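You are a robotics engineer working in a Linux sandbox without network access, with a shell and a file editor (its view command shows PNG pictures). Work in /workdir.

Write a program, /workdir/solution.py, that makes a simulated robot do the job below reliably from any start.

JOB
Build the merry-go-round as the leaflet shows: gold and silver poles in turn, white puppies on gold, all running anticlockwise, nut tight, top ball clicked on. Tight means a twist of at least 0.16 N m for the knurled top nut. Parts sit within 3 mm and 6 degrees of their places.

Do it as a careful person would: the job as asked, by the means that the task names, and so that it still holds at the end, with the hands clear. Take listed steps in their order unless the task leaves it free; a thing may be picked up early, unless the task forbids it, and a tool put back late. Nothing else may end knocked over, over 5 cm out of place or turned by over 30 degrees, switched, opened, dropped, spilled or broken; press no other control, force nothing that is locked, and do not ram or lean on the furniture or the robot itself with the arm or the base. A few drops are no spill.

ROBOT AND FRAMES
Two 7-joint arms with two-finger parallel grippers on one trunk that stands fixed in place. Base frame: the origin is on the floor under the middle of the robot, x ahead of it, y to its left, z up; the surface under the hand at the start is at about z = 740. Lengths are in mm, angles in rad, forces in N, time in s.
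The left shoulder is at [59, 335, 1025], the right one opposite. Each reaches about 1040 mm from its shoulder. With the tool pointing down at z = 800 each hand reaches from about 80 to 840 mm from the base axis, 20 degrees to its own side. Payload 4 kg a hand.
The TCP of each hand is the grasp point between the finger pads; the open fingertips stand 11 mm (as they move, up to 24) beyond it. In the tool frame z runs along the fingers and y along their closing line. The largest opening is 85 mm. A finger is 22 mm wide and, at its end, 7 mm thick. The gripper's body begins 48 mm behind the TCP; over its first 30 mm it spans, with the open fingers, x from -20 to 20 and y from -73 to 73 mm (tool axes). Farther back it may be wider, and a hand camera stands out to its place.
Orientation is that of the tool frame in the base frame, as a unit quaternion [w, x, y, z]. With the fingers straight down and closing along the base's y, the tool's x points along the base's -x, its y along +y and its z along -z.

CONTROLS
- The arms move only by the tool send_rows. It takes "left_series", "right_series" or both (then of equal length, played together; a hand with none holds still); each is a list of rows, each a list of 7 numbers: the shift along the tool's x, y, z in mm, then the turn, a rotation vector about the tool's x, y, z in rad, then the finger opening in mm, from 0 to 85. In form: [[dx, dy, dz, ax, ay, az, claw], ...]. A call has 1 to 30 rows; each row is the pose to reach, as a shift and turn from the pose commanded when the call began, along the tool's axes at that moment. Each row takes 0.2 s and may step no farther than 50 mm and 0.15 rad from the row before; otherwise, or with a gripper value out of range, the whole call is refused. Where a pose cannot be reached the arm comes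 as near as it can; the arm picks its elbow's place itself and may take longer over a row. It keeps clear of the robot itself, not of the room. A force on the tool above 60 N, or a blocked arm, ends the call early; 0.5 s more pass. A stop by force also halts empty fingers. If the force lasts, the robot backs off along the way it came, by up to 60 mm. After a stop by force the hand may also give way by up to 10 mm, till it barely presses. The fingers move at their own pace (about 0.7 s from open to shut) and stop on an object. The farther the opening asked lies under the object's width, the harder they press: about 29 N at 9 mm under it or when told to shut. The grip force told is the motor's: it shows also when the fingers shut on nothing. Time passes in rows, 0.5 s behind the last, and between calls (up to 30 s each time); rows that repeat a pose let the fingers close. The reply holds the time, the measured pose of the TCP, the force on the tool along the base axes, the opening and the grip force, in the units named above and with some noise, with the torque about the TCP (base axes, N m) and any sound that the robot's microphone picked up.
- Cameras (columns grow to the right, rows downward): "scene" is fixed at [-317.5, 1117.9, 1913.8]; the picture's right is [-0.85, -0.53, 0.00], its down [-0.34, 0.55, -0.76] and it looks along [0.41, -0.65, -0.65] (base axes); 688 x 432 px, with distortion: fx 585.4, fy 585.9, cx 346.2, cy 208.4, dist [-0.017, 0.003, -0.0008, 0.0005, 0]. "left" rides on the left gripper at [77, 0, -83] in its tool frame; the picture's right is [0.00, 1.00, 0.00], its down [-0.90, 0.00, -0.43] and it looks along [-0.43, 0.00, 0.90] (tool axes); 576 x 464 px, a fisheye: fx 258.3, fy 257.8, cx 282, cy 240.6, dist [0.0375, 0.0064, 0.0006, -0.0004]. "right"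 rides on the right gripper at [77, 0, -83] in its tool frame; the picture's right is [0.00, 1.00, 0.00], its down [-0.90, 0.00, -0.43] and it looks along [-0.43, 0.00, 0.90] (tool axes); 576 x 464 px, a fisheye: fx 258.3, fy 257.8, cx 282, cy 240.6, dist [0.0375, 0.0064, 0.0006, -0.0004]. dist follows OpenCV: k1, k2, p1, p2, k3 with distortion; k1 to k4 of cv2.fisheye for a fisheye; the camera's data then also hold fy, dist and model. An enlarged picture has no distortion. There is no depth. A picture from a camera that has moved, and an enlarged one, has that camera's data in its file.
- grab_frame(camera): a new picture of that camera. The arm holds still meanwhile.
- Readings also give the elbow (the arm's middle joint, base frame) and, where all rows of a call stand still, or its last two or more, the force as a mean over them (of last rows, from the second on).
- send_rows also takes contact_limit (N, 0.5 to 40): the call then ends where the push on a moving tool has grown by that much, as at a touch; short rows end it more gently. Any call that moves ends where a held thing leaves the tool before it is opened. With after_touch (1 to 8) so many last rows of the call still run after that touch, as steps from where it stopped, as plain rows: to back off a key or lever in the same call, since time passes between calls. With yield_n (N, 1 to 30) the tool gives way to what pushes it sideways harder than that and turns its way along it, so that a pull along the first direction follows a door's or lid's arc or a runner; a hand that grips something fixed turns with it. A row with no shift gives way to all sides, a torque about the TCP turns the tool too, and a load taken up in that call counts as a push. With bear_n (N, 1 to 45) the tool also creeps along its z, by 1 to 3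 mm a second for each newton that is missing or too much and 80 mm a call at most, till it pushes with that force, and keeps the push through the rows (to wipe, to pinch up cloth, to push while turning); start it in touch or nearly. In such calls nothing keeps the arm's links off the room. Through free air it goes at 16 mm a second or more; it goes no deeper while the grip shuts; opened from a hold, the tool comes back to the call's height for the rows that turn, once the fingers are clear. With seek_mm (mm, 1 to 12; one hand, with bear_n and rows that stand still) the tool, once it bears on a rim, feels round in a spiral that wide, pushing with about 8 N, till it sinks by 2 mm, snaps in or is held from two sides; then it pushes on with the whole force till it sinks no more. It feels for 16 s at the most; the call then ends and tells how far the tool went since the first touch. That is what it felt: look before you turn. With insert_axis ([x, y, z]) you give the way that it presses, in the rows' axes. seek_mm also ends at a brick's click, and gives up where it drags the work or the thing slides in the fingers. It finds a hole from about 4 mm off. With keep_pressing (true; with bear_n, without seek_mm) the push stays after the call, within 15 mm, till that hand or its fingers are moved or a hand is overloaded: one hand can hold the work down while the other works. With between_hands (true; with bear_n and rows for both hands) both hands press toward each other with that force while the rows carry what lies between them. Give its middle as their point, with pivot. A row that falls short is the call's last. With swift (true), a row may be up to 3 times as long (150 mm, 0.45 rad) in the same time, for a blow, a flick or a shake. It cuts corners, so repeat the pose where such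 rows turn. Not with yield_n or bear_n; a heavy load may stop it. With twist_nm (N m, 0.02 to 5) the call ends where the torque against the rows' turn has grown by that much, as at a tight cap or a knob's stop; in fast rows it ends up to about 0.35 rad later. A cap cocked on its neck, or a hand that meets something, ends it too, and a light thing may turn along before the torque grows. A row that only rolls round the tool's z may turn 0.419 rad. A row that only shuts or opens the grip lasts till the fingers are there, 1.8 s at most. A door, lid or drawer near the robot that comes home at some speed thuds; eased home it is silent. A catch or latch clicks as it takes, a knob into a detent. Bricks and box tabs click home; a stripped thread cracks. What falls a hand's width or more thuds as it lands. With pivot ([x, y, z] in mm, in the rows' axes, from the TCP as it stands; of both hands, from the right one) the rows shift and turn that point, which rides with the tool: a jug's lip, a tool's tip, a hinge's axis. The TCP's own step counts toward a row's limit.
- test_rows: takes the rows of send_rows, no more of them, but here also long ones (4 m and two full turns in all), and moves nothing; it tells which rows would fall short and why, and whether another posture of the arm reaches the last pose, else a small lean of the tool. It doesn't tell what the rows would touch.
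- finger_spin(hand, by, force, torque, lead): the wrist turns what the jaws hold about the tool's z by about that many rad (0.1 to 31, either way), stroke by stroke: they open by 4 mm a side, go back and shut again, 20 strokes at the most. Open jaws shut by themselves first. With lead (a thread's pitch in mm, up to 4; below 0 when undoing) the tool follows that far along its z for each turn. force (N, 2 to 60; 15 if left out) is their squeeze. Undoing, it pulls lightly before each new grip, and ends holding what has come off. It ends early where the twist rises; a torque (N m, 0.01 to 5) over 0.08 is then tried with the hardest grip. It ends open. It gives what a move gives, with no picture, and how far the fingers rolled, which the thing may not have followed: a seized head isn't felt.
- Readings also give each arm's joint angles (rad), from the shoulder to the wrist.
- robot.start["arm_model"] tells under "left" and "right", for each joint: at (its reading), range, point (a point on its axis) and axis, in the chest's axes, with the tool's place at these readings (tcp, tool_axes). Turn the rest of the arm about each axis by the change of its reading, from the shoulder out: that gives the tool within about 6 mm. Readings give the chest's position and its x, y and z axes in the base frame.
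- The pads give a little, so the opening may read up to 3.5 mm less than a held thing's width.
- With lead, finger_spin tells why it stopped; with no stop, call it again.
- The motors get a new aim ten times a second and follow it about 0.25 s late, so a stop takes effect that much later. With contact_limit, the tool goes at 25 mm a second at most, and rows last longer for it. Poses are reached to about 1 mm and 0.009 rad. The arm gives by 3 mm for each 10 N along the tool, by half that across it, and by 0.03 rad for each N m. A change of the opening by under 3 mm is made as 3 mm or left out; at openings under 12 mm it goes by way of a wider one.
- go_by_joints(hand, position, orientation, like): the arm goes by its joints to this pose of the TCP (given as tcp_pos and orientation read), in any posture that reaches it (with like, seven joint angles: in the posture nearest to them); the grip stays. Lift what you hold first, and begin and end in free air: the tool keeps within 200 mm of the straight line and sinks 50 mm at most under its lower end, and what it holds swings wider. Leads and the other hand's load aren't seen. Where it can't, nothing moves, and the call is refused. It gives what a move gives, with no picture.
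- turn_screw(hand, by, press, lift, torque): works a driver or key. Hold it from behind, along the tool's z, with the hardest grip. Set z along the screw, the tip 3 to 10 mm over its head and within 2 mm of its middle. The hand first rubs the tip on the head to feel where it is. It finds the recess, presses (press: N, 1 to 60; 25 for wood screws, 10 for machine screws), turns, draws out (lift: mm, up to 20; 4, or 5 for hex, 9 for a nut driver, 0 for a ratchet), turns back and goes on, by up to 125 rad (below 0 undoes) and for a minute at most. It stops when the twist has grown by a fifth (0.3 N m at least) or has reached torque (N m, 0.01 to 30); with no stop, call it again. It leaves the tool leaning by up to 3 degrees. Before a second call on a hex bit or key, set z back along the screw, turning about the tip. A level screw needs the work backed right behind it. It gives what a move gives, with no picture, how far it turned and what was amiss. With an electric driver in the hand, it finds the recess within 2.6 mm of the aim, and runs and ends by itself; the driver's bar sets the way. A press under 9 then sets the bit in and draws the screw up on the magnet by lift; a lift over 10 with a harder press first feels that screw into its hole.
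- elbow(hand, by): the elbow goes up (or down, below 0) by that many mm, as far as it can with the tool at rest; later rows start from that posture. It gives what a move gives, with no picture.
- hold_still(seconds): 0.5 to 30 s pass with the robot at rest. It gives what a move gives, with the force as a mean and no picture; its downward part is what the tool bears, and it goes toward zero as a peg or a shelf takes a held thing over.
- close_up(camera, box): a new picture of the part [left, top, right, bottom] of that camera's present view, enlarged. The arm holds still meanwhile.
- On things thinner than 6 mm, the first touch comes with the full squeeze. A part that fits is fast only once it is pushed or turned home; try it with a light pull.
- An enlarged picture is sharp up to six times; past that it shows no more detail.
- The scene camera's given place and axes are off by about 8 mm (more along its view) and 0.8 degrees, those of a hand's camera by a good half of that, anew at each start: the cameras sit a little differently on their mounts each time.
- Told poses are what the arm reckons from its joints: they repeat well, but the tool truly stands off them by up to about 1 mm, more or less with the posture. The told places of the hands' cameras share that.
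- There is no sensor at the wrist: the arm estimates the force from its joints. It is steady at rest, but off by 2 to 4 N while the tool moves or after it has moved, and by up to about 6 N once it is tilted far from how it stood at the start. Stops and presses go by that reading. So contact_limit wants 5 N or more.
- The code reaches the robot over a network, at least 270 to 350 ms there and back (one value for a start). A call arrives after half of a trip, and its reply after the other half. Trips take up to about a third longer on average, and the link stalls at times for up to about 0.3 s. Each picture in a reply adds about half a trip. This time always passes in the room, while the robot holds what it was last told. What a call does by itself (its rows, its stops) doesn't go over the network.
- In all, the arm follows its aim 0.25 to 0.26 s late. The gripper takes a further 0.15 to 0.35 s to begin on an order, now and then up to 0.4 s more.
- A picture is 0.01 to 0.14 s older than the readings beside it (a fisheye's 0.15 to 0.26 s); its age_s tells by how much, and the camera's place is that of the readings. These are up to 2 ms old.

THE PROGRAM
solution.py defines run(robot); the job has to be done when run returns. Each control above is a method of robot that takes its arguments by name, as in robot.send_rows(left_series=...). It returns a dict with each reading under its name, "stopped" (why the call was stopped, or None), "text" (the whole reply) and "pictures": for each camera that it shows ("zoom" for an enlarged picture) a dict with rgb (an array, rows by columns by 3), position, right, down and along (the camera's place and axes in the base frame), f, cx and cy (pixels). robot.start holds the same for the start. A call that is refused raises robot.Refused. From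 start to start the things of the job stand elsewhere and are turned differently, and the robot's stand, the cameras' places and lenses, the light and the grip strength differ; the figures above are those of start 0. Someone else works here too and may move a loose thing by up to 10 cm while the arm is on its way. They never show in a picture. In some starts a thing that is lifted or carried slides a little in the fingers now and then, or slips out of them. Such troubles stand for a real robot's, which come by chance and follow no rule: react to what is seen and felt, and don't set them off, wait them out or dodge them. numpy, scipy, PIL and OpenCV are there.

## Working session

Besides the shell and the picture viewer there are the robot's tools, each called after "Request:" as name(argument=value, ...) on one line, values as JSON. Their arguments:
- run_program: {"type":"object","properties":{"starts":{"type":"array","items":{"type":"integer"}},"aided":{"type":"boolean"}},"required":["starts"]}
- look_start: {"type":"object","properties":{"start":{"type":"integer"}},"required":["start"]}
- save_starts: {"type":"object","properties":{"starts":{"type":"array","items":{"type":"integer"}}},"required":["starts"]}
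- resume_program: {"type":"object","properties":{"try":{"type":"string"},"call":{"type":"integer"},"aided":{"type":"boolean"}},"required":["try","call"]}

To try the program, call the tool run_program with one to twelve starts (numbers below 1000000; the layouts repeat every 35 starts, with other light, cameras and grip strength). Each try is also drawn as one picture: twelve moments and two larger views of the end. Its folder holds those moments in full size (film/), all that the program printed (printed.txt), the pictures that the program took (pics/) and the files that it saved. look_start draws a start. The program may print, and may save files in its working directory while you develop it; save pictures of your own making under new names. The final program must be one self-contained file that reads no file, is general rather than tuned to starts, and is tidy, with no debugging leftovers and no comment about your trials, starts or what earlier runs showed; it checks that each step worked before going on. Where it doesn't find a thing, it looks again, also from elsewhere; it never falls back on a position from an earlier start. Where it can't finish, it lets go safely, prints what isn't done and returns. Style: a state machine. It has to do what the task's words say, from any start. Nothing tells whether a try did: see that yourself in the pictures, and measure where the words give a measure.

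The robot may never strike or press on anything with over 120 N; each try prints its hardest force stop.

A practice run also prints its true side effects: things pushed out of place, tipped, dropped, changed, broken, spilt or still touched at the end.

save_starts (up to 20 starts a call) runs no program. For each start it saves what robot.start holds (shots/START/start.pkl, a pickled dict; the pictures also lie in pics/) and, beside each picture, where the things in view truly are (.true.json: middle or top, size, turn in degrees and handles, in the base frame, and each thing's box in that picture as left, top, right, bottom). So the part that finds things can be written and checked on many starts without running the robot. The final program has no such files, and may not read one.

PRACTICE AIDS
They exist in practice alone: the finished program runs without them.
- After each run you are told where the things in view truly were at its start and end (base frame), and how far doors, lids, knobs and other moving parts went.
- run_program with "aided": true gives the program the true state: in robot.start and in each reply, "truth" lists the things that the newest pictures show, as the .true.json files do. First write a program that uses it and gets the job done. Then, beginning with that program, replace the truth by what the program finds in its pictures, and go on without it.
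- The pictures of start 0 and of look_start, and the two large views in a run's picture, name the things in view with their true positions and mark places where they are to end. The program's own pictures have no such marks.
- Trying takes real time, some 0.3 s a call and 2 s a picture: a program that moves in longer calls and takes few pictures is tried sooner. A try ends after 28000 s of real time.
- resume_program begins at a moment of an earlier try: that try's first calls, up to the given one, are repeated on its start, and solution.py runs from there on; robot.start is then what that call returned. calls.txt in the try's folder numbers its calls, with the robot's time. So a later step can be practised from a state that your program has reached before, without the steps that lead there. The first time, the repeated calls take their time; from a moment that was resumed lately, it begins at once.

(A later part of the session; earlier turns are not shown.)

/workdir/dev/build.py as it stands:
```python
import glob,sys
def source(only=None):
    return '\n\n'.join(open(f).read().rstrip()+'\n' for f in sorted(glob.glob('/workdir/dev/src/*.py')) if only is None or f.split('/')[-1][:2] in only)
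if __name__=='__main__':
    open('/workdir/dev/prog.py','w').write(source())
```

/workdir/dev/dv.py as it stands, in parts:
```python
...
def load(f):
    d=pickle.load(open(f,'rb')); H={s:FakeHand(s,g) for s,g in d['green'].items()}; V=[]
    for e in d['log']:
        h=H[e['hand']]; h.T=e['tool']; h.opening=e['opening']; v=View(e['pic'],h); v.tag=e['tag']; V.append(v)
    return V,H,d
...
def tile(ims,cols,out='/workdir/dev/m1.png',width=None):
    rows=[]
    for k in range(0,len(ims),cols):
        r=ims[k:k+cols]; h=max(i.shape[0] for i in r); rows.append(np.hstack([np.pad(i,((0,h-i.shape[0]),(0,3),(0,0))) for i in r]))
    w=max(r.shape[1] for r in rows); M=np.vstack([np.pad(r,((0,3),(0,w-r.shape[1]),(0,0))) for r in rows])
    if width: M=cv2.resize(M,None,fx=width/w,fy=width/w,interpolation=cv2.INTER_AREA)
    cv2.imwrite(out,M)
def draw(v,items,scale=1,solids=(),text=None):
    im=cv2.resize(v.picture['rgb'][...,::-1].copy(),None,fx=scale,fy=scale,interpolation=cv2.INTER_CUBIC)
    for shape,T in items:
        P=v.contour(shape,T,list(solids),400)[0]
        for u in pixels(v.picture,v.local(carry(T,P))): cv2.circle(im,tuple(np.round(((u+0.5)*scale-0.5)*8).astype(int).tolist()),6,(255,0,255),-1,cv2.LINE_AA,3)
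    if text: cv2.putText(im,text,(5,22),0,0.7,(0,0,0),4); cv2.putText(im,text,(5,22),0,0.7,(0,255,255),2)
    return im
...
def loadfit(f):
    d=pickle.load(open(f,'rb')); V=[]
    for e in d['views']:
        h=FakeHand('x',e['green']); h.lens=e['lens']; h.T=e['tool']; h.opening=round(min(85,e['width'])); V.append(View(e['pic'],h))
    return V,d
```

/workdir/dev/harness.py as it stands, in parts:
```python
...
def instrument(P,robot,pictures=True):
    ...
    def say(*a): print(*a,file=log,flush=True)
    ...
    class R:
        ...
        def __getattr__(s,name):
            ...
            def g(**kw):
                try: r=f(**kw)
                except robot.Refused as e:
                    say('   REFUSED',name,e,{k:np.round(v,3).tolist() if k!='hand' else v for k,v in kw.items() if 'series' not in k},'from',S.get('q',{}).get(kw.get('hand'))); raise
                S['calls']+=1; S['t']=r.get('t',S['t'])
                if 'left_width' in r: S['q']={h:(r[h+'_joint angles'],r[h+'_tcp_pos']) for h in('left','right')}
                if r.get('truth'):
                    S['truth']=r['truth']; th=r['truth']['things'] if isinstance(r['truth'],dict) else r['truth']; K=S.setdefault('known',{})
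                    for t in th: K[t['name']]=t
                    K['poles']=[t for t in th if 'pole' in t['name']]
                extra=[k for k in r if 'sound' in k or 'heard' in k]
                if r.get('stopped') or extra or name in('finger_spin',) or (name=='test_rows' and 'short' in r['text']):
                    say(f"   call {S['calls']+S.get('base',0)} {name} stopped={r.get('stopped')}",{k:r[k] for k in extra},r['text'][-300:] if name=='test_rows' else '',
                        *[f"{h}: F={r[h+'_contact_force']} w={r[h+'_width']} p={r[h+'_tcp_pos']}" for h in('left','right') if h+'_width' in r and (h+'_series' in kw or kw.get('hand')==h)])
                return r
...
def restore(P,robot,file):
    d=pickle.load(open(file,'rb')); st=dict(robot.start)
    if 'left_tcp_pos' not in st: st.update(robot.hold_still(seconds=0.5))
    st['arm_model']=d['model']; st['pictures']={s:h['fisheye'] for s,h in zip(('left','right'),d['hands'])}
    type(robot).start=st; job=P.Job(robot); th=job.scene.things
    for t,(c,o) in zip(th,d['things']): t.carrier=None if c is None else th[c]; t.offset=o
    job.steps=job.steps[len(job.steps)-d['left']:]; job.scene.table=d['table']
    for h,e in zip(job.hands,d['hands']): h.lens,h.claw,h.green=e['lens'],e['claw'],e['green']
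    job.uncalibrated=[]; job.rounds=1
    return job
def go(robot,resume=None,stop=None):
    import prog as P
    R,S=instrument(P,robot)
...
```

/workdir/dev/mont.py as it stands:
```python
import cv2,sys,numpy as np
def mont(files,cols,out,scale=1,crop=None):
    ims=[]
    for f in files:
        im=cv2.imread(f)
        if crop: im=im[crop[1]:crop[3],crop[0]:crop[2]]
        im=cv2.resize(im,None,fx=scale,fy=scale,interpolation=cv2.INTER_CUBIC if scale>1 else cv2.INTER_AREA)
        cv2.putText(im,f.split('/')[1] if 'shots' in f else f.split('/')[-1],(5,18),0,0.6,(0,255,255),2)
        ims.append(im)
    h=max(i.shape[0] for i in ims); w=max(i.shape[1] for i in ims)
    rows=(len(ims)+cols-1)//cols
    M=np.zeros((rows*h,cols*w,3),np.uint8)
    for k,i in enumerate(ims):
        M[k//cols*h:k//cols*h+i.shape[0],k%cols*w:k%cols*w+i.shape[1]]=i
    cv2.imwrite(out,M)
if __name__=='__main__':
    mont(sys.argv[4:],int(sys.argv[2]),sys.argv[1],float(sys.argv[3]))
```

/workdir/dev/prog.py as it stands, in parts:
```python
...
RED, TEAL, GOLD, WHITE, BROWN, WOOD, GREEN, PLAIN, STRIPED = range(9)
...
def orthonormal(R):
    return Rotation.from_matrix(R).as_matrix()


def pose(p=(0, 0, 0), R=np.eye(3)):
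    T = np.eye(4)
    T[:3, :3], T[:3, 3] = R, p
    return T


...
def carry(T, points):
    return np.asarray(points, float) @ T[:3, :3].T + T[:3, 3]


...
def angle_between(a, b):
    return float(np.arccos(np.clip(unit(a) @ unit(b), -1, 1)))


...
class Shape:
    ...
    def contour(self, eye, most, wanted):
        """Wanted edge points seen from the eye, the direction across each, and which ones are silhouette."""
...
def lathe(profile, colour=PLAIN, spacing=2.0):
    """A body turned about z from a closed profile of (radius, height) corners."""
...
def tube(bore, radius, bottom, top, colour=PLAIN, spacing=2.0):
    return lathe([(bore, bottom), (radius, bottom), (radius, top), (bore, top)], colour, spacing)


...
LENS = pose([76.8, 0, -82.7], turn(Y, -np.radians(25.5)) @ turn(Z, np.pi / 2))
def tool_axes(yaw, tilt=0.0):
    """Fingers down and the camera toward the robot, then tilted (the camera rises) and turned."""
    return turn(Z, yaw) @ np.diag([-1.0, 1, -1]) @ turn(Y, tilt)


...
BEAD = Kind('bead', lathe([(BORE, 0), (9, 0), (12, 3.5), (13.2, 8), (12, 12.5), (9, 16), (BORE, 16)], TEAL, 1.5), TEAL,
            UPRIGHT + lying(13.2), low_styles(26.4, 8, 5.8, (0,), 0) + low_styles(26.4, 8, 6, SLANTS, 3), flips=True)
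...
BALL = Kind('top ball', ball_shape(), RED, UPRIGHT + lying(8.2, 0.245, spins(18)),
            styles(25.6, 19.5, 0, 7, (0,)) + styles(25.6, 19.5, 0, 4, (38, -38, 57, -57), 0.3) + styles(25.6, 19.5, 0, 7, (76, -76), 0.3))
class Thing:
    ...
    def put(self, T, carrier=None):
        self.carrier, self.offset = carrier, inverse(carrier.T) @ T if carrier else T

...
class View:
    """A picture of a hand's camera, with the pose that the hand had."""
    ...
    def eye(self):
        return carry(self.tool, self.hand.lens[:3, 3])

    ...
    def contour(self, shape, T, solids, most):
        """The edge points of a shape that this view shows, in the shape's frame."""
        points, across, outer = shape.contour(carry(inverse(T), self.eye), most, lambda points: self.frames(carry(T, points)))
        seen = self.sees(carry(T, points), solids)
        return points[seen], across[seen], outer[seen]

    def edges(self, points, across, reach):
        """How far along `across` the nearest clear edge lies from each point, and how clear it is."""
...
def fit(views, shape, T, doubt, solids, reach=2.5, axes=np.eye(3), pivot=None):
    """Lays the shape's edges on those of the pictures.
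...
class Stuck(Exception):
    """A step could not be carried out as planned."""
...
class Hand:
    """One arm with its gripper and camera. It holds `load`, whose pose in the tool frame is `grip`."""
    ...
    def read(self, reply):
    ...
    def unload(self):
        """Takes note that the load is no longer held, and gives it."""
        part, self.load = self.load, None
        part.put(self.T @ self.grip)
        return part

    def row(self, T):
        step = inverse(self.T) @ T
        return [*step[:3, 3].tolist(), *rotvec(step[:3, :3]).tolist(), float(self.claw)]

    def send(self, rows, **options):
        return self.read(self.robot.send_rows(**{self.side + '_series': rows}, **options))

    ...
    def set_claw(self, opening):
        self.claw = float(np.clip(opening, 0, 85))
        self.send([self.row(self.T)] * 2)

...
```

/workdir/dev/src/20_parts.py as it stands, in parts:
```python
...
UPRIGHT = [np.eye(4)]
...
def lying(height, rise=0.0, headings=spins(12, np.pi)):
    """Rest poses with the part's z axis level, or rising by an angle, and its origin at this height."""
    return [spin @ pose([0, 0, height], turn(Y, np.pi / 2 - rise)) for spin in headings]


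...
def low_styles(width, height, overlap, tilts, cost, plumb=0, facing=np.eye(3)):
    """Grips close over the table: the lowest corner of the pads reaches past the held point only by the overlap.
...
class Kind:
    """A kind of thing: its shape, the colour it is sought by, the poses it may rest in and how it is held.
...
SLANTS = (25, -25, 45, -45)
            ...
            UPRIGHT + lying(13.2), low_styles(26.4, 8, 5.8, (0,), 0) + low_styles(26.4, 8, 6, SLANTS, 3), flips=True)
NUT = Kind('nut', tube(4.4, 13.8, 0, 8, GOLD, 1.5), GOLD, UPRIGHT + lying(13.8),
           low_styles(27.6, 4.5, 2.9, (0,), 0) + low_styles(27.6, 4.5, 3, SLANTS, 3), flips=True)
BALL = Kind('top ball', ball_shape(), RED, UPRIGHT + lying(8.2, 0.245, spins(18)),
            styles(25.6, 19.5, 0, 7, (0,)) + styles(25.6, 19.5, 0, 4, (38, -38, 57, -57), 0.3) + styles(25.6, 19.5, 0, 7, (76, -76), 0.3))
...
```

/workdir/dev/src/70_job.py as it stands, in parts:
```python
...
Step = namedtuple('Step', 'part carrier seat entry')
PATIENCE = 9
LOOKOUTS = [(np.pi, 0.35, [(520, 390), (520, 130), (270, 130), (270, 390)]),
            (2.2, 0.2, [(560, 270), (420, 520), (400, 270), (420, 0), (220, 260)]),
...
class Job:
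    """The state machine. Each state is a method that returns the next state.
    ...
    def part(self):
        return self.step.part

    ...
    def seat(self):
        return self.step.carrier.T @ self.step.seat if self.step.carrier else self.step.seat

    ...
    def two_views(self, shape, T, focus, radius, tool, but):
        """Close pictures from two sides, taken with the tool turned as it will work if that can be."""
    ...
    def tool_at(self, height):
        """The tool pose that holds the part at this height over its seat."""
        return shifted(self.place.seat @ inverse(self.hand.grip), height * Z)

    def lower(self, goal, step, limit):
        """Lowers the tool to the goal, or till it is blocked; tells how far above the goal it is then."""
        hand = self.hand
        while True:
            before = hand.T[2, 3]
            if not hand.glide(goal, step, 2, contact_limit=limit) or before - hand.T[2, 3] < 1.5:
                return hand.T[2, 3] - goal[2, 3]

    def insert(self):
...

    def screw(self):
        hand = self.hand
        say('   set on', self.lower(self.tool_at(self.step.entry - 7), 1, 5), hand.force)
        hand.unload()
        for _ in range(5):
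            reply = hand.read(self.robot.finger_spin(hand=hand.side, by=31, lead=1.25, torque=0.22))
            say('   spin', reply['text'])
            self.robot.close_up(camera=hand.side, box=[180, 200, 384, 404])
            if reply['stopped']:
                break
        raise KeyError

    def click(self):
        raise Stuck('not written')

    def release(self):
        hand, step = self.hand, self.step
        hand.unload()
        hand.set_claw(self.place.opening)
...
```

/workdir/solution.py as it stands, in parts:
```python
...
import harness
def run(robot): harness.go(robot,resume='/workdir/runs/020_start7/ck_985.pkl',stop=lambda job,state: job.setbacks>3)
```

```bash
cd /workdir; python3 dev/sl.py runs/021_start7 | cut -c1-900
```

```text
===== runs/021_start7

[985 0s] nut: l1:.95 m2:.89/2.8 (R t0 y-84) f3:.97 h4:.89 f5:.79 <screw@1010>
    set on 0.09590855290753098 [ 1.4 -1.7 -0.9]
    {1012 None {}  right: F=[1.4, -1.6, -0.5] w=41.6 p=[594.3, 51.9, 967.2] z967.2}
    spin t: 2096.0
   
    left_tcp_pos: [299.9, 459.8, 1084.5]
   
    left_orientation: [-0.004, 0.966, 0.259, -0.002]
   
    left_contact_force: [0.7, 1.7, 0.9]
   
    left_mean force: [0.8, 1.66, 0.85]
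   
    left_wrist_torque: [-0.07, 0.21, -0.26]
   
    left_width: 20.0
   
    left_grip_force: 0.1
   
    left_joint angles: [-0.513, -0.087, -0.021, 1.819, 0.007, 1.412, -0.033]
   
    left_elbow: [25.0, 316.0, 1444.2]
   
    right_tcp_pos: [594.3, 51.9, 967.2]
   
    right_orientation: [0.013, -0.418, 0.908, -0.023]
   
    right_contact_force: [1.4, -1.6, -0.5]
   
    right_mean force: [1.43, -1.85, -0.83]
   
    right_wrist_torque: [0.05, 0.05, 0.17]
   
    right_width: 41.6
   
    right_grip_force: 0.1
   
    right_joint angles: [0.764, 0.939, 0.421, 0.653, -0.288, 1.571, -2.793]
   
    right_elbow: [309.8, -97.8, 1271.1]
   
    chest position: [-0.0, 0.1, 1024.8]
   
    chest axes: [[1.0, 0.0, 0.0], [0.0, 1.0, 0.0], [0.0, 0.0, 1.0]]
   
    fingers rolled: 17.453
   
    strokes: 6
    {1014 None {}  right: F=[0.9, -0.2, -1.2] w=41.6 p=[595.4, 53.0, 964.1] z964.1}
    spin t: 2169.3
   
    left_tcp_pos: [299.9, 459.7, 1084.4]
   
    left_orientation: [-0.004, 0.966, 0.259, -0.002]
   
    left_contact_force: [1.6, 0.8, -0.4]
   
    left_mean force: [1.57, 0.83, -0.38]
   
    left_wrist_torque: [0.06, 0.35, -0.16]
   
    left_width: 20.0
   
    left_grip_force: 0.1
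   
    left_joint angles: [-0.513, -0.087, -0.021, 1.819, 0.007, 1.412, -0.033]
   
    left_elbow: [25.0, 316.0, 1444.2]
   
    right_tcp_pos: [595.4, 53.0, 964.1]
   
    right_orientation: [0.009, -0.414, 0.91, -0.023]
   
    right_contact_force: [0.9, -0.2, -1.2]
   
    right_mean force: [0.79, -0.91, -1.08]
   
    right_wrist_torque: [-0.15, -0.02, 0.1]
   
    right_width: 41.6
   
    right_grip_force: 0.0
   
    right_joint angles: [0.757, 0.953, 0.415, 0.632, -0.288, 1.585, -2.805]
   
    right_elbow: [314.0, -98.0, 1267.0]
   
    chest position: [-0.0, 0.1, 1024.8]
   
    chest axes: [[1.0, 0.0, 0.0], [0.0, 1.0, 0.0], [0.0, 0.0, 1.0]]
   
    fingers rolled: 15.708
   
    strokes: 6
    {1016 the twist at the wrist rose to the torque asked for {}  right: F=[1.4, -1.2, -1.2] w=41.6 p=[594.8, 51.9, 962.1] z962.1}
    spin t: 2222.8
   
    left_tcp_pos: [299.9, 459.8, 1084.5]
   
    left_orientation: [-0.004, 0.966, 0.259, -0.002]
   
    left_contact_force: [0.9, -0.5, -0.3]
   
    left_mean force: [0.89, -0.51, -0.37]
   
    left_wrist_torque: [0.29, 0.31, -0.2]
   
    left_width: 20.0
   
    left_grip_force: 0.1
   
    left_joint angles: [-0.513, -0.087, -0.021, 1.819, 0.007, 1.412, -0.033]
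   
    left_elbow: [25.1, 317.1, 1443.9]
   
    right_tcp_pos: [594.8, 51.9, 962.1]
   
    right_orientation: [0.017, 0.99, -0.138, 0.021]
   
    right_contact_force: [1.4, -1.2, -1.2]
   
    right_mean force: [1.63, -1.09, -1.16]
   
    right_wrist_torque: [-0.16, -0.06, 0.04]
   
    right_width: 41.6
   
    right_grip_force: 0.2
   
    right_joint angles: [0.668, 0.944, 0.089, 0.628, -0.017, 1.564, -0.894]
   
    right_elbow: [330.9, -122.9, 1271.0]
   
    chest position: [-0.0, 0.1, 1024.8]
   
    chest axes: [[1.0, 0.0, 0.0], [0.0, 1.0, 0.0], [0.0, 0.0, 1.0]]
   
    fingers rolled: 8.308
   
    strokes: 5
   
    stopped: the twist at the wrist rose to the torque asked for
   
```

```bash
cd /workdir/runs/021_start7; ls pics; python3 ../../dev/mont.py /workdir/dev/m1.png 3 0.8 fits/004_*.jpg $(ls pics/*zoom.png | tail -3) film/10* film/11*; tail -12 calls.txt; grep -n "#" log.txt
```

```text
1065_zoom.json
1065_zoom.png
1068_zoom.json
1068_zoom.png
1071_zoom.json
1071_zoom.png
1074_zoom.json
1074_zoom.png
1077_zoom.json
1077_zoom.png
1080_zoom.json
1080_zoom.png
1088_zoom.json
1088_zoom.png
1094_zoom.json
1094_zoom.png
1096_zoom.json
1096_zoom.png
1099_zoom.json
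1099_zoom.png
1006 2021.6 s go_by_joints
1007 2024.0 s send_rows
1008 2024.4 s close_up
1009 2025.2 s test_rows
1010 2027.2 s send_rows
1011 2030.5 s send_rows
1012 2096.0 s finger_spin
1013 2096.3 s close_up
1014 2169.3 s finger_spin
1015 2169.6 s close_up
1016 2222.8 s finger_spin
1017 2223.2 s close_up
3:   loc#1 q=0.95 at [595.5  52.2 938.4] d=[ 0.1  0.3 -0.7] rot=[-0.  0. -0.] lean=0.0
5:   meas#2 q=0.89 at [ 610.9 -329.   746.6] d=[-0.9 -1.7  2.1] rot=[0. 0. 6.] lean=0.0
8:   fit#3 q=0.97 at [ 610.9 -329.1  746.6] d=[-0. -0. -0.] rot=[0. 0. 0.] lean=0.0
10:   held#4 q=0.89 at [596.   52.3 970. ] d=[0.4 0.4 0.5] rot=[ 1.2  2.2 -0. ] lean=2.5
11:   fit#5 q=0.79 at [595.4  51.9 938.4] d=[-0.1 -0.3 -0. ] rot=[-0.  0.  0.] lean=0.0
```

View /workdir/dev/m1.png

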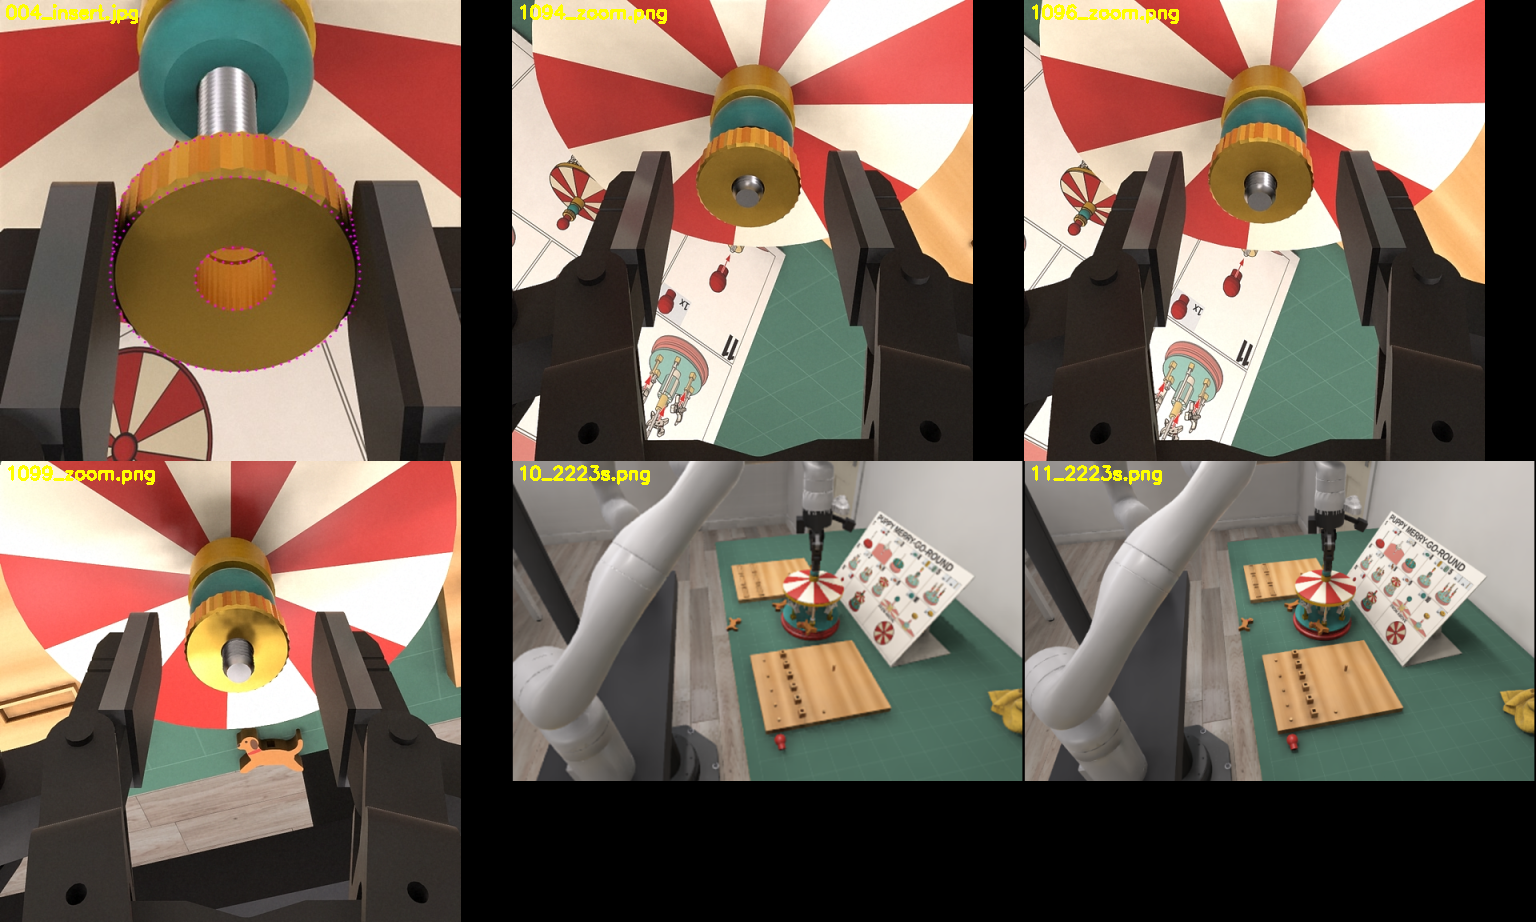

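```bash
cd /workdir/dev; cat > t12.py <<'EOF'
from dv import *
import json
R='/workdir/runs/021_start7/'
V,d=loadfit(R+'fits/002.pkl'); V3,_=loadfit(R+'fits/003.pkl'); V=V+V3
def fp(views,T0,x0,free):
    x=np.array(x0,float)
    def make(x): return tube(x[0],x[1],0,x[2],GOLD,1.0),pose(x[3:6])
    # brute force coordinate search on edge gaps
    def score(x):
        sh,T=make(x); tot=[]
        for v in views:
            P,n,_=v.contour(sh,T,[],400); g,w=v.edges(carry(T,P),n,0.8); tot.append(np.mean(w*np.exp(-(g/0.25)**2)))
        return np.mean(tot)
    best=score(x)
    for step in (1,0.5,0.25,0.12):
        for it in range(4):
            for dx in [np.eye(6)[k] for k in free]+[np.array([0,0,1,0,0,-1.])]*(2 in free):
                for s in (step,-step):
                    sc=score(x+s*dx)
                    if sc>best: best,x=sc,x+s*dx
    return x,best,make(x)
x,b,(sh,T)=fp(V,None,[4.4,13.5,9,*d['found'][:3,3]],range(6)); print(x.round(2),b)
ims=[draw(v,[(sh,T)]) for v in V]
hand=V[0].hand
ck=pickle.load(open(R+'ck_985.pkl','rb'))
for n,z in ((1094,941),(1096,938),(1099,936)):
    j=json.load(open(R+f'pics/{n}_zoom.json')); j['rgb']=cv2.imread(R+f'pics/{n}_zoom.png')[...,::-1].copy()
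    ax=orthonormal(np.column_stack([j['right'],j['down'],j['along']])); Rt=ax@LENS[:3,:3].T
    hand.T=pose({1094:[594.3,51.9,967.2],1096:[595.4,53,964.1],1099:[594.8,51.9,962.1]}[n],Rt); hand.opening=42
    v=View(j,hand); 
    best=max((fit([v],sh,pose([595.5,52.1,zz]),[0.4,0.4,3,.001,.001,.001],[],2) for zz in range(930,948,2)),key=lambda f:f.quality)
    bead=max((fit([v],BEAD.shape,pose([595.5,52.1,zz]),[0.4,0.4,3,.001,.001,.001],[(sh,best.T)],2) for zz in range(912,922,2)),key=lambda f:f.quality)
    print(n,best.T[:3,3].round(1),best.quality,'bead',bead.T[:3,3].round(1),bead.quality); ims.append(draw(v,[(sh,best.T)]))
tile(ims,3,width=1500)
EOF
python3 t12.py
```

```text
[   4.28   13.25   10.88  610.86 -329.03  740.55] 0.716253330697711
1094 [595.5  52.2 937. ] 0.8923076923076924 bead [595.4  52.1 913.5] 0.9444444444444444
1096 [595.3  52.1 934.2] 0.9076923076923077 bead [595.4  52.2 912.3] 0.9761904761904762
1099 [595.4  51.3 934.2] 0.8884615384615384 bead [595.4  51.8 914.1] 0.8571428571428571
```

View /workdir/dev/m1.png

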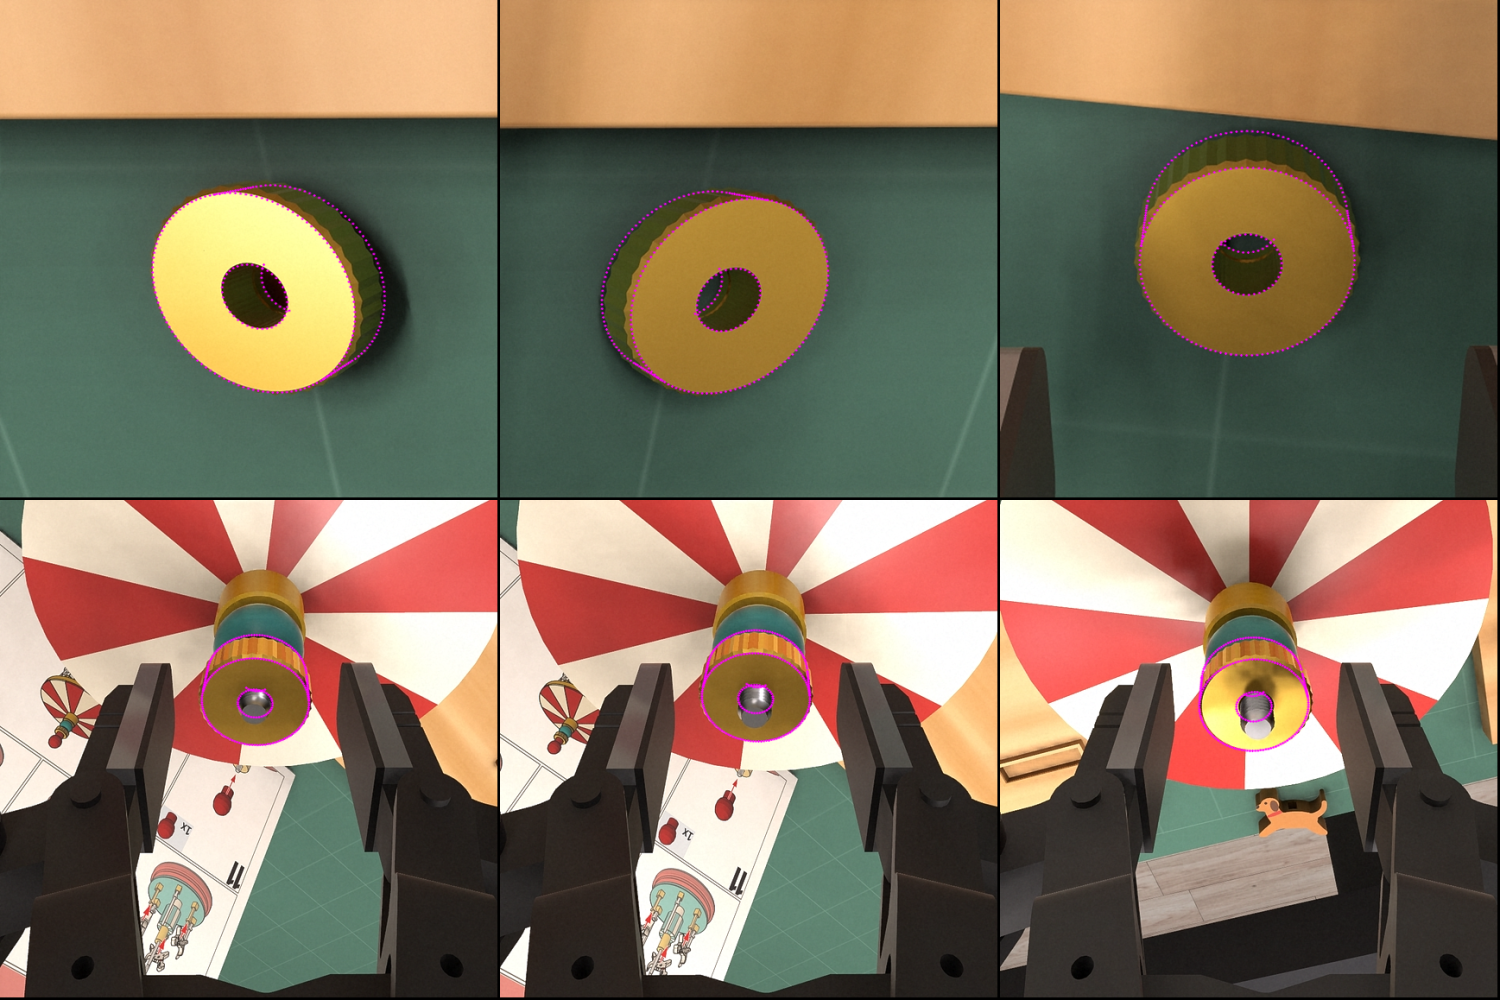

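```bash
cd /workdir; python3 - <<'EOF'
import json,glob,collections
seen=collections.defaultdict(list)
for f in glob.glob('shots/*/pics/*.true.json'):
    d=json.load(open(f)); th=d['things'] if isinstance(d,dict) else d
    for t in th:
        if any(k in t['name'] for k in('nut','ball','bead','canopy','ring','drum','column')): seen[t['name']].append(t)
for k,v in seen.items():
    print(k,v[0]); print('   z',collections.Counter((t['centre'][2],t.get('tilt')) for t in v).most_common(8))
EOF
```

```text
white bearing ring {'name': 'white bearing ring', 'centre': [319.0, -354.0, 762.0], 'size': [36.0, 36.0, 9.0], 'yaw': -90.0, 'tilt': 0, 'foot_top_z': [758.0, 767.0], 'box': [469, 198, 486, 214]}
   z [((762.0, 0), 105)]
striped drum {'name': 'striped drum', 'centre': [322.0, -169.0, 763.0], 'size': [46.0, 46.0, 44.0], 'yaw': 0.0, 'tilt': 90, 'foot_top_z': [736.0, 790.0], 'box': [387, 213, 412, 238]}
   z [((780.0, 0), 57), ((763.0, 90), 45), ((770.0, 28), 3)]
```

```bash
cd /workdir/dev && python3 - <<'EOF'
s=open('src/20_parts.py').read()
a=s.index("NUT = Kind("); b=s.index("BALL = Kind(")
s=s[:a]+'''NUT = Kind('nut', lathe([(4.3, 0), (13.2, 0), (13.8, 1), (13.8, 9.8), (13.2, 10.8), (4.3, 10.8)], GOLD, 1.5), GOLD, UPRIGHT + lying(13.8),
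           low_styles(27.6, 6, 4.2, (0,), 0) + low_styles(27.6, 6, 4.2, SLANTS, 3), flips=True)
'''+s[b:]
open('src/20_parts.py','w').write(s)
s=open('src/70_job.py').read()
s=s.replace("NUT: 8,","NUT: 10.8,")
open('src/70_job.py','w').write(s)
s=open('harness.py').read()
s=s.replace("    return job\n\ndef offline","    job.S=S; return job\n\ndef offline")
s=s.replace("r.get('stopped')}\",{k:r[k] for k in extra},","r.get('stopped')}\",{k:r[k] for k in extra+['fingers rolled','strokes'] if k in r},")
open('harness.py','w').write(s)
EOF
python3 build.py; cat > /workdir/solution.py <<'EOF'
import sys; sys.path.insert(0,'/workdir/dev')
import harness
def run(robot):
    job=harness.go(robot,resume='/workdir/runs/020_start7/ck_985.pkl',stop=lambda job,state: job.setbacks>3 or state==job.screw)
    import prog as P, numpy as np
    from prog import shifted,Z,pose,turn,say
    h=job.hand; R=job.robot; S=job.S
    def tr(tag,r=None,pic=False):
        if pic: R.close_up(camera=h.side,box=[180,200,384,404])
        K=S['known']; n=K.get('knurled top nut',{}); 
        say(tag,'tcp',h.T[:3,3],'F',h.force,'w',h.width,'tq',r and r[h.side+'_wrist_torque'],'q7',h.angles[6],'nut',n.get('centre'),n.get('yaw'),n.get('tilt'),n.get('foot_top_z'),'base',K['round red base']['yaw'],K['round red base']['centre'],'table',K.get('teal turntable',{}).get('yaw'),'canopy',K.get('striped canopy',{}).get('yaw'),r and [k for k in r if not k.startswith(('left','right','chest'))])
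    say(S['known'].get('knurled top nut'),S['known'].get('teal bead'),S['known'].get('striped canopy'),S['known'].get('red top ball'))
    say('tilt',np.degrees(P.angle_between(h.T[:3,2],-Z)),'entry',job.step.entry,job.place.seat[:3,3])
    tr('start',pic=True)
    for k in (6,9,11,13,15,17):
        d=job.lower(job.tool_at(job.step.entry-k),1,5); tr(f'lower {k} short {d:.1f}')
        if d>0.8 or h.force[2]>4: break
    h.unload()
    for _ in range(6):
        r=h.read(R.finger_spin(hand=h.side,by=31,lead=1.25,torque=0.2)); tr('spin',r)
        if r['stopped']: break
    tr('pic',pic=True)
    for tq in (0.2,0.25,0.3,0.4):
        r=h.read(R.finger_spin(hand=h.side,by=1.5,lead=1.25,torque=tq)); tr(f'tq {tq}',r)
    h.claw=0; h.set_claw(0); r=h.read(R.hold_still(seconds=1)); tr('shut',r)
    for k in range(16):
        r=h.send([[0,0,0,0,0,0.06,0]]*3); tr('turn',r)
    h.set_claw(45); r=h.read(R.hold_still(seconds=1)); tr('open',r,True)
EOF
```

```text
(no output)
```

Request:
resume_program(try="020_start7", call=985, aided=true)

```text
start 7: the program ran to its end; ended at 2289 s after 59 calls; force stops 0; side effects: none; picture: runs/022_start7/film.png
truly, at the start (base frame, mm): round red base middle [596.0, 51.0, 847.0], turned -168.0 degrees; white bearing ring middle [419.0, -204.0, 762.0], turned -90.0 degrees; teal turntable middle [593.0, 310.0, 772.0], turned -90.0 degrees; gold pole middle [473.0, -95.0, 806.0], turned -90.0 degrees; white wooden puppy middle [467.0, 387.0, 777.0], turned -90.0 degrees; silver pole middle [473.0, -133.0, 806.0], turned -90.0 degrees; brown wooden puppy middle [467.0, 309.0, 777.0], turned -90.0 degrees; gold pole middle [473.0, -209.0, 806.0], turned -90.0 degrees; white wooden puppy middle [467.0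, 231.0, 777.0], turned -90.0 degrees; silver pole middle [473.0, -171.0, 806.0], turned -90.0 degrees; brown wooden puppy middle [415.0, 387.0, 777.0], turned -90.0 degrees; gold pole middle [473.0, -247.0, 806.0], turned -90.0 degrees; white wooden puppy middle [415.0, 309.0, 777.0], turned -90.0 degrees; silver pole middle [473.0, -285.0, 806.0], turned -90.0 degrees; brown wooden puppy middle [415.0, 231.0, 777.0], turned -90.0 degrees; striped drum middle [419.0, -102.0, 780.0], turned -90.0 degrees
truly, at the end (base frame, mm): round red base middle [596.0, 51.0, 847.0], turned -168.0 degrees; teal turntable middle [596.0, 51.0, 786.0], turned -164.0 degrees; gold pole middle [534.0, 33.0, 827.0], turned -74.0 degrees; white wooden puppy middle [643.0, 8.0, 836.0], turned 36.0 degrees; silver pole middle [580.0, -11.0, 827.0], turned 76.0 degrees; brown wooden puppy middle [559.0, -21.0, 785.0], turned 107.0 degrees; gold pole middle [611.0, 113.0, 827.0], turned -13.0 degrees; white wooden puppy middle [534.0, 33.0, 836.0], turned -74.0 degrees; silver pole middle [549.0, 96.0, 827.0], turned -44.0 degrees; brown wooden puppy middle [357.0, 81.0, 746.0], turned 75.0 degrees; gold pole middle [642.0, 7.0, 827.0], turned -46.0 degrees; white wooden puppy middle [610.0, 114.0, 836.0], turned 159.0 degrees; brown wooden puppy middle [524.0, 144.0, 746.0], turned -167.0 degrees; striped drum middle [596.0, 51.0, 822.0], turned -72.0 degrees; striped canopy middle [596.0, 51.0, 892.0], turned -107.0 degrees; teal bead middle [596.0, 51.0, 924.0], turned 23.0 degrees
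left 2 t 2026.1 real 41
```

```bash
cd /workdir; grep -v "^\[" runs/022_start7/log.txt | sed "s/'stopped', 'text', 'pictures', 'truth'//" | cut -c1-700
```

```text
   loc#1 q=0.93 at [595.4  52.  938.8] d=[-0.   0.2 -0.4] rot=[-0.  0.  0.] lean=0.0
   meas#2 q=0.92 at [ 610.9 -329.   745.7] d=[-0.8 -1.7 -0.1] rot=[-0.   0.   6.7] lean=0.0
   pick right tilt 0 yaw -83 open 41.6 cost 1.24
   fit#3 q=0.96 at [ 610.8 -328.9  745.7] d=[-0.2  0.1 -0. ] rot=[-0.  0.  0.] lean=0.0
   held#4 q=0.91 at [596.4  52.2 970.3] d=[0.3 0.5 0.1] rot=[-0.2 -0.2 -0. ] lean=0.5
   fit#5 q=0.81 at [595.4  52.  938.8] d=[ 0. -0.  0.] rot=[-0.  0.  0.] lean=0.0
None {'name': 'teal bead', 'centre': [596.0, 51.0, 924.0], 'size': [26.0, 26.0, 16.0], 'yaw': 23.0, 'tilt': 0, 'foot_top_z': [916.0, 932.0]} {'name': 'striped canopy', 'centre': [596.0, 51.0, 892.0], 'size': [177.0, 177.0, 48.0], 'yaw': -107.0, 'tilt': 0, 'foot_top_z': [868.0, 916.0]} None
tilt 0.11463359905575833 entry 22.30000000000001 [595.36723874  52.02200511 930.54147242]
start tcp [595.   51.7 981.1] F [ 0.6 -0.9 -1.3] w 27.5 tq None q7 1.63 nut None None None None base -168.0 [596.0, 51.0, 847.0] table -164.0 canopy -107.0 None
lower 6 short 0.4 tcp [595.2  51.7 973.1] F [ 0.3 -1.  -0.5] w 27.5 tq None q7 1.621 nut None None None None base -168.0 [596.0, 51.0, 847.0] table -164.0 canopy -107.0 None
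lower 9 short 0.0 tcp [595.6  50.6 969.7] F [ 1.  -0.1 -1.7] w 27.5 tq None q7 1.62 nut None None None None base -168.0 [596.0, 51.0, 847.0] table -164.0 canopy -107.0 None
lower 11 short -0.5 tcp [595.1  51.2 967.2] F [ 0.8 -1.  -1. ] w 27.5 tq None q7 1.618 nut None None None None base -168.0 [596.0, 51.0, 847.0] table -164.0 canopy -107.0 None
lower 13 short 1.5 tcp [595.1  51.3 967.2] F [ 0.7 -1.   1.3] w 27.5 tq None q7 1.618 nut None None None None base -168.0 [596.0, 51.0, 847.0] table -164.0 canopy -107.0 None
   call 1016 finger_spin stopped=None {'fingers rolled': 17.104, 'strokes': 6}  right: F=[-0.3, -0.7, -0.8] w=41.6 p=[595.3, 51.4, 963.5]
spin tcp [595.3  51.4 963.5] F [-0.3 -0.7 -0.8] w 41.6 tq [-0.16, -0.35, 0.25] q7 -2.702 nut None None None None base -168.0 [596.0, 51.0, 847.0] table -164.0 canopy -107.0 ['stopped', 'text', 't', 'fingers rolled', 'strokes', 'truth', 'pictures']
   call 1017 finger_spin stopped=None {'fingers rolled': 15.708, 'strokes': 6}  right: F=[1.5, -1.8, -1.2] w=41.6 p=[595.0, 51.4, 961.2]
spin tcp [595.   51.4 961.2] F [ 1.5 -1.8 -1.2] w 41.6 tq [0.08, -0.09, 0.15] q7 -2.695 nut None None None None base -168.0 [596.0, 51.0, 847.0] table -164.0 canopy -107.0 ['stopped', 'text', 't', 'fingers rolled', 'strokes', 'truth', 'pictures']
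   call 1018 finger_spin stopped=the twist at the wrist rose to the torque asked for {'fingers rolled': 4.712, 'strokes': 4}  right: F=[1.8, -1.1, -0.9] w=41.6 p=[595.5, 51.6, 960.8]
spin tcp [595.5  51.6 960.8] F [ 1.8 -1.1 -0.9] w 41.6 tq [0.05, -0.03, 0.04] q7 -0.452 nut None None None None base -168.0 [596.0, 51.0, 847.0] table -164.0 canopy -107.0 ['stopped', 'text', 't', 'fingers rolled', 'strokes', 'truth', 'pictures']
pic tcp [595.5  51.6 960.8] F [ 1.8 -1.1 -0.9] w 41.6 tq None q7 -0.452 nut None None None None base -168.0 [596.0, 51.0, 847.0] table -164.0 canopy -107.0 None
   call 1020 finger_spin stopped=the twist at the wrist rose to the torque asked for {'fingers rolled': 0.035, 'strokes': 2}  right: F=[0.5, -1.3, -0.6] w=41.6 p=[595.5, 51.5, 960.9]
tq 0.2 tcp [595.5  51.5 960.9] F [ 0.5 -1.3 -0.6] w 41.6 tq [0.11, -0.04, 0.08] q7 -0.504 nut None None None None base -168.0 [596.0, 51.0, 847.0] table -164.0 canopy -107.0 ['stopped', 'text', 't', 'fingers rolled', 'strokes', 'truth', 'pictures']
   call 1021 finger_spin stopped=the twist at the wrist rose to the torque asked for {'fingers rolled': 0.035, 'strokes': 2}  right: F=[1.2, -1.8, -0.4] w=41.6 p=[595.3, 51.6, 961.1]
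tq 0.25 tcp [595.3  51.6 961.1] F [ 1.2 -1.8 -0.4] w 41.6 tq [0.11, 0.11, 0.06] q7 -0.565 nut None None None None base -168.0 [596.0, 51.0, 847.0] table -164.0 canopy -107.0 ['stopped', 'text', 't', 'fingers rolled', 'strokes', 'truth', 'pictures']
   call 1022 finger_spin stopped=the twist at the wrist rose to the torque asked for {'fingers rolled': 0.297, 'strokes': 2}  right: F=[2.1, -0.6, 0.2] w=41.6 p=[595.1, 51.6, 961.3]
tq 0.3 tcp [595.1  51.6 961.3] F [ 2.1 -0.6  0.2] w 41.6 tq [-0.05, 0.12, 0.0] q7 -0.916 nut None None None None base -168.0 [596.0, 51.0, 847.0] table -164.0 canopy -107.0 ['stopped', 'text', 't', 'fingers rolled', 'strokes', 'truth', 'pictures']
   call 1023 finger_spin stopped=None {'fingers rolled': 1.501, 'strokes': 2}  right: F=[1.3, -0.9, -0.3] w=41.6 p=[595.1, 50.3, 961.4]
tq 0.4 tcp [595.1  50.3 961.4] F [ 1.3 -0.9 -0.3] w 41.6 tq [-0.15, -0.01, 0.21] q7 -2.34 nut None None None None base -168.0 [596.0, 51.0, 847.0] table -164.0 canopy -107.0 ['stopped', 'text', 't', 'fingers rolled', 'strokes', 'truth', 'pictures']
shut tcp [595.   50.3 961.5] F [ 0.9 -0.8 -0.1] w 27.5 tq [-0.15, 0.02, 0.2] q7 -2.34 nut None None None None base -168.0 [596.0, 51.0, 847.0] table -164.0 canopy -107.0 ['stopped', 'text', 't', 'truth', 'pictures']
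turn tcp [595.   50.4 961.5] F [ 1.1 -0.4  0.1] w 27.5 tq [-0.21, -0.06, 0.43] q7 -2.386 nut None None None None base -168.0 [596.0, 51.0, 847.0] table -164.0 canopy -107.0 ['stopped', 'text', 't', 'truth', 'pictures']
turn tcp [594.9  50.4 961.5] F [ 1.1 -0.4 -0.4] w 27.9 tq [-0.26, 0.04, 0.34] q7 -2.445 nut None None None None base -168.0 [596.0, 51.0, 847.0] table -164.0 canopy -107.0 ['stopped', 'text', 't', 'truth', 'pictures']
turn tcp [594.8  50.3 961.5] F [ 0.7 -0.6 -0.8] w 27.9 tq [-0.27, 0.09, 0.32] q7 -2.505 nut None None None None base -168.0 [596.0, 51.0, 847.0] table -164.0 canopy -107.0 ['stopped', 'text', 't', 'truth', 'pictures']
turn tcp [594.9  50.6 961.5] F [ 1.3 -0.4 -0.4] w 27.9 tq [-0.06, -0.14, 0.32] q7 -2.564 nut None None None None base -168.0 [596.0, 51.0, 847.0] table -164.0 canopy -107.0 ['stopped', 'text', 't', 'truth', 'pictures']
turn tcp [594.7  50.6 961.5] F [1. 0. 0.] w 27.5 tq [-0.08, -0.18, 0.28] q7 -2.625 nut None None None None base -168.0 [596.0, 51.0, 847.0] table -164.0 canopy -107.0 ['stopped', 'text', 't', 'truth', 'pictures']
turn tcp [594.6  50.6 961.5] F [ 1.2 -0.8 -0.5] w 27.5 tq [0.06, -0.09, 0.31] q7 -2.681 nut None None None None base -168.0 [596.0, 51.0, 847.0] table -164.0 canopy -107.0 ['stopped', 'text', 't', 'truth', 'pictures']
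turn tcp [594.6  50.5 961.5] F [ 1.6 -0.5 -0.3] w 27.5 tq [-0.02, -0.04, 0.32] q7 -2.737 nut None None None None base -168.0 [596.0, 51.0, 847.0] table -164.0 canopy -107.0 ['stopped', 'text', 't', 'truth', 'pictures']
turn tcp [594.6  50.6 961.5] F [-1.  -0.7  0.3] w 27.5 tq [-0.01, -0.02, 0.35] q7 -2.793 nut None None None None base -168.0 [596.0, 51.0, 847.0] table -164.0 canopy -107.0 ['stopped', 'text', 't', 'truth', 'pictures']
turn tcp [594.7  50.8 961.5] F [ 0.9 -0.9  1. ] w 27.9 tq [0.06, -0.03, 0.36] q7 -2.848 nut None None None None base -168.0 [596.0, 51.0, 847.0] table -164.0 canopy -107.0 ['stopped', 'text', 't', 'truth', 'pictures']
turn tcp [594.6  50.7 961.5] F [ 0.5 -1.   0.1] w 27.9 tq [-0.03, -0.05, 0.24] q7 -2.908 nut None None None None base -168.0 [596.0, 51.0, 847.0] table -164.0 canopy -107.0 ['stopped', 'text', 't', 'truth', 'pictures']
turn tcp [594.6  51.2 961.5] F [ 0.8  0.  -0.6] w 27.9 tq [-0.19, 0.05, 0.16] q7 -2.969 nut None None None None base -168.0 [596.0, 51.0, 847.0] table -164.0 canopy -107.0 ['stopped', 'text', 't', 'truth', 'pictures']
turn tcp [594.6  51.2 961.5] F [ 1.  -0.5  0. ] w 27.5 tq [-0.13, -0.03, 0.28] q7 -3.025 nut None None None None base -168.0 [596.0, 51.0, 847.0] table -164.0 canopy -107.0 ['stopped', 'text', 't', 'truth', 'pictures']
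turn tcp [594.6  51.2 961.4] F [ 1.9 -1.1 -0.2] w 27.3 tq [-0.21, 0.02, 0.42] q7 -3.058 nut None None None None base -168.0 [596.0, 51.0, 847.0] table -164.0 canopy -107.0 ['stopped', 'text', 't', 'truth', 'pictures']
turn tcp [594.3  50.9 961.4] F [ 0.4 -0.8 -0.5] w 27.5 tq [-0.22, 0.04, 0.43] q7 -3.054 nut None None None None base -168.0 [596.0, 51.0, 847.0] table -164.0 canopy -107.0 ['stopped', 'text', 't', 'truth', 'pictures']
turn tcp [594.6  51.2 961.3] F [ 1.4  0.4 -0.1] w 27.9 tq [-0.17, -0.03, 0.44] q7 -3.056 nut None None None None base -168.0 [596.0, 51.0, 847.0] table -164.0 canopy -107.0 ['stopped', 'text', 't', 'truth', 'pictures']
turn tcp [594.3  50.9 961.3] F [-1.8 -0.4 -0.4] w 27.9 tq [-0.13, -0.13, 0.39] q7 -3.056 nut None None None None base -168.0 [596.0, 51.0, 847.0] table -164.0 canopy -107.0 ['stopped', 'text', 't', 'truth', 'pictures']
open tcp [595.3  50.7 961.4] F [ 0.8 -1.1 -0.3] w 44.9 tq [-0.02, -0.26, 0.29] q7 -3.067 nut None None None None base -168.0 [596.0, 51.0, 847.0] table -164.0 canopy -107.0 ['stopped', 'text', 't', 'truth', 'pictures']
```

```bash
cd /workdir/runs; for r in 021 022; do stat -c '%w %y %n' ${r}_start7 ${r}_start7/fits/001.pkl ${r}_start7/fits/005.pkl ${r}_start7/log.txt  | cut -c12-19,47-55,72-; done; grep "^\[" 022_start7/log.txt | tail -3;  grep "^\[" 021_start7/log.txt | tail -3; nproc; uptime
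```

```text
21:36:26 21:54:53 021_start7
21:43:56 21:43:56 021_start7/fits/001.pkl
21:44:28 21:44:28 021_start7/fits/005.pkl
21:43:49 21:54:01 021_start7/log.txt
21:56:44 22:11:46 022_start7
21:56:53 21:56:53 022_start7/fits/001.pkl
21:57:24 21:57:24 022_start7/fits/005.pkl
21:56:46 22:10:55 022_start7/log.txt
[991 t=1997 real=7] inspect nut
[997 t=2004 real=16] grasp nut
[1004 t=2016 real=27] insert nut
[997 t=2004 real=16] grasp nut
[1004 t=2016 real=27] insert nut
[1010 t=2027 real=44] screw nut
2
 22:12:57 up  6:56,  0 users,  load average: 0.00, 0.00, 0.00
```

```bash
cd /workdir/dev && python3 - <<'EOF'
s=open('src/70_job.py').read()
a=s.index("    def screw("); b=s.index("    def click(")
s=s[:a]+'''    def screw(self):
        """Sets the nut on the thread and turns it till it is tight."""
        hand = self.hand
        if self.lower(self.tool_at(self.step.entry - 14), 1, 5) > 7:
            raise Stuck('the nut does not go on')
        hand.unload()
        for by, torque in TWISTS:
            stopped = hand.read(self.robot.finger_spin(hand=hand.side, by=by, lead=PITCH, torque=torque))['stopped']
            if stopped:
                break
        hand.claw = hand.width
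        if 'torque asked' not in (stopped or ''):
            raise Stuck(f'the nut is not tight: {stopped}')
        self.part.put(self.place.seat, self.base)
        hand.rise(35, 20)
        return self.check

'''+s[b:]
s=s.replace("PATIENCE = 9\n","PATIENCE, PITCH = 9, 1.25\nTWISTS = [(16, 0.25)] * 3 + [(4, 0.25)] + [(6, 0.19)] * 2\n")
open('src/70_job.py','w').write(s)
EOF
python3 build.py; cat > /workdir/solution.py <<'EOF'
import sys; sys.path.insert(0,'/workdir/dev')
import harness
def run(robot):
    import prog as P, numpy as np
    from prog import shifted,Z,pose,turn
    rise0=P.Hand.rise; once=[]
    def rise(h,a,b):
        if a==35 and not once:
            once.append(1)
            for by,tq in ((-1,0.12),(-1,0.17),(-1,0.22),(4,0.25)):
                r=h.read(h.robot.finger_spin(hand=h.side,by=by,lead=1.25*np.sign(by),torque=tq)); P.say('undo',by,tq,r['stopped'],r['fingers rolled'],h.T[2,3],h.width)
        rise0(h,a,b)
    P.Hand.rise=rise
    seated0=P.Job.is_seated
    P.Job.is_seated=lambda job,T: seated0(job,T) or (job.part.kind is P.NUT and T[2,3]>900)
    job=harness.go(robot,resume='/workdir/runs/020_start7/ck_985.pkl',stop=lambda job,state: job.setbacks>3 or state==job.click)
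    say=P.say; h=job.hand; R=job.robot; S=job.S
    def tr(tag,r=None,pic=False):
        if pic: R.close_up(camera=h.side,box=[232,270,332,370])
        K=S['known']
        say(tag,'tcp',h.T[:3,3],'F',h.force,'w',h.width,[(K[n]['centre'],K[n]['foot_top_z'],K[n]['tilt']) for n in ('knurled top nut','red top ball') if n in K],r and {k:r[k] for k in r if not k.startswith(('left','right','chest','text','truth','pictures'))})
    say('tilt',np.degrees(P.angle_between(h.T[:3,2],-Z)),'entry',job.step.entry,job.place.seat[:3,3])
    tr('start',pic=True)
    h.held_width=0
    for k in np.arange(0,22,1.5):
        T=job.tool_at(job.step.entry-k); r=h.send([h.row(T)]*4); tr(f'down {k}',r)
        if h.force[2]>35: break
    h.unload(); h.set_claw(45); h.rise(30,20); tr('end',pic=True)
    b=job.base.T[:3,3]
    vs=job.two_views(P.BALL.shape,pose([b[0],b[1],945]),10*Z,35,pose(h.T[:3,3],P.tool_axes(np.pi,-0.6)),[job.base]); tr('side')
    import pickle; pickle.dump(dict(views=[dict(pic=v.picture,tool=v.tool,lens=v.hand.lens,green=v.hand.green,width=v.hand.width) for v in vs],T=job.base.T),open('ball.pkl','wb'))
    say(S['known'].get('knurled top nut'),S['known'].get('red top ball'))
EOF
```

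```text
(no output)
```

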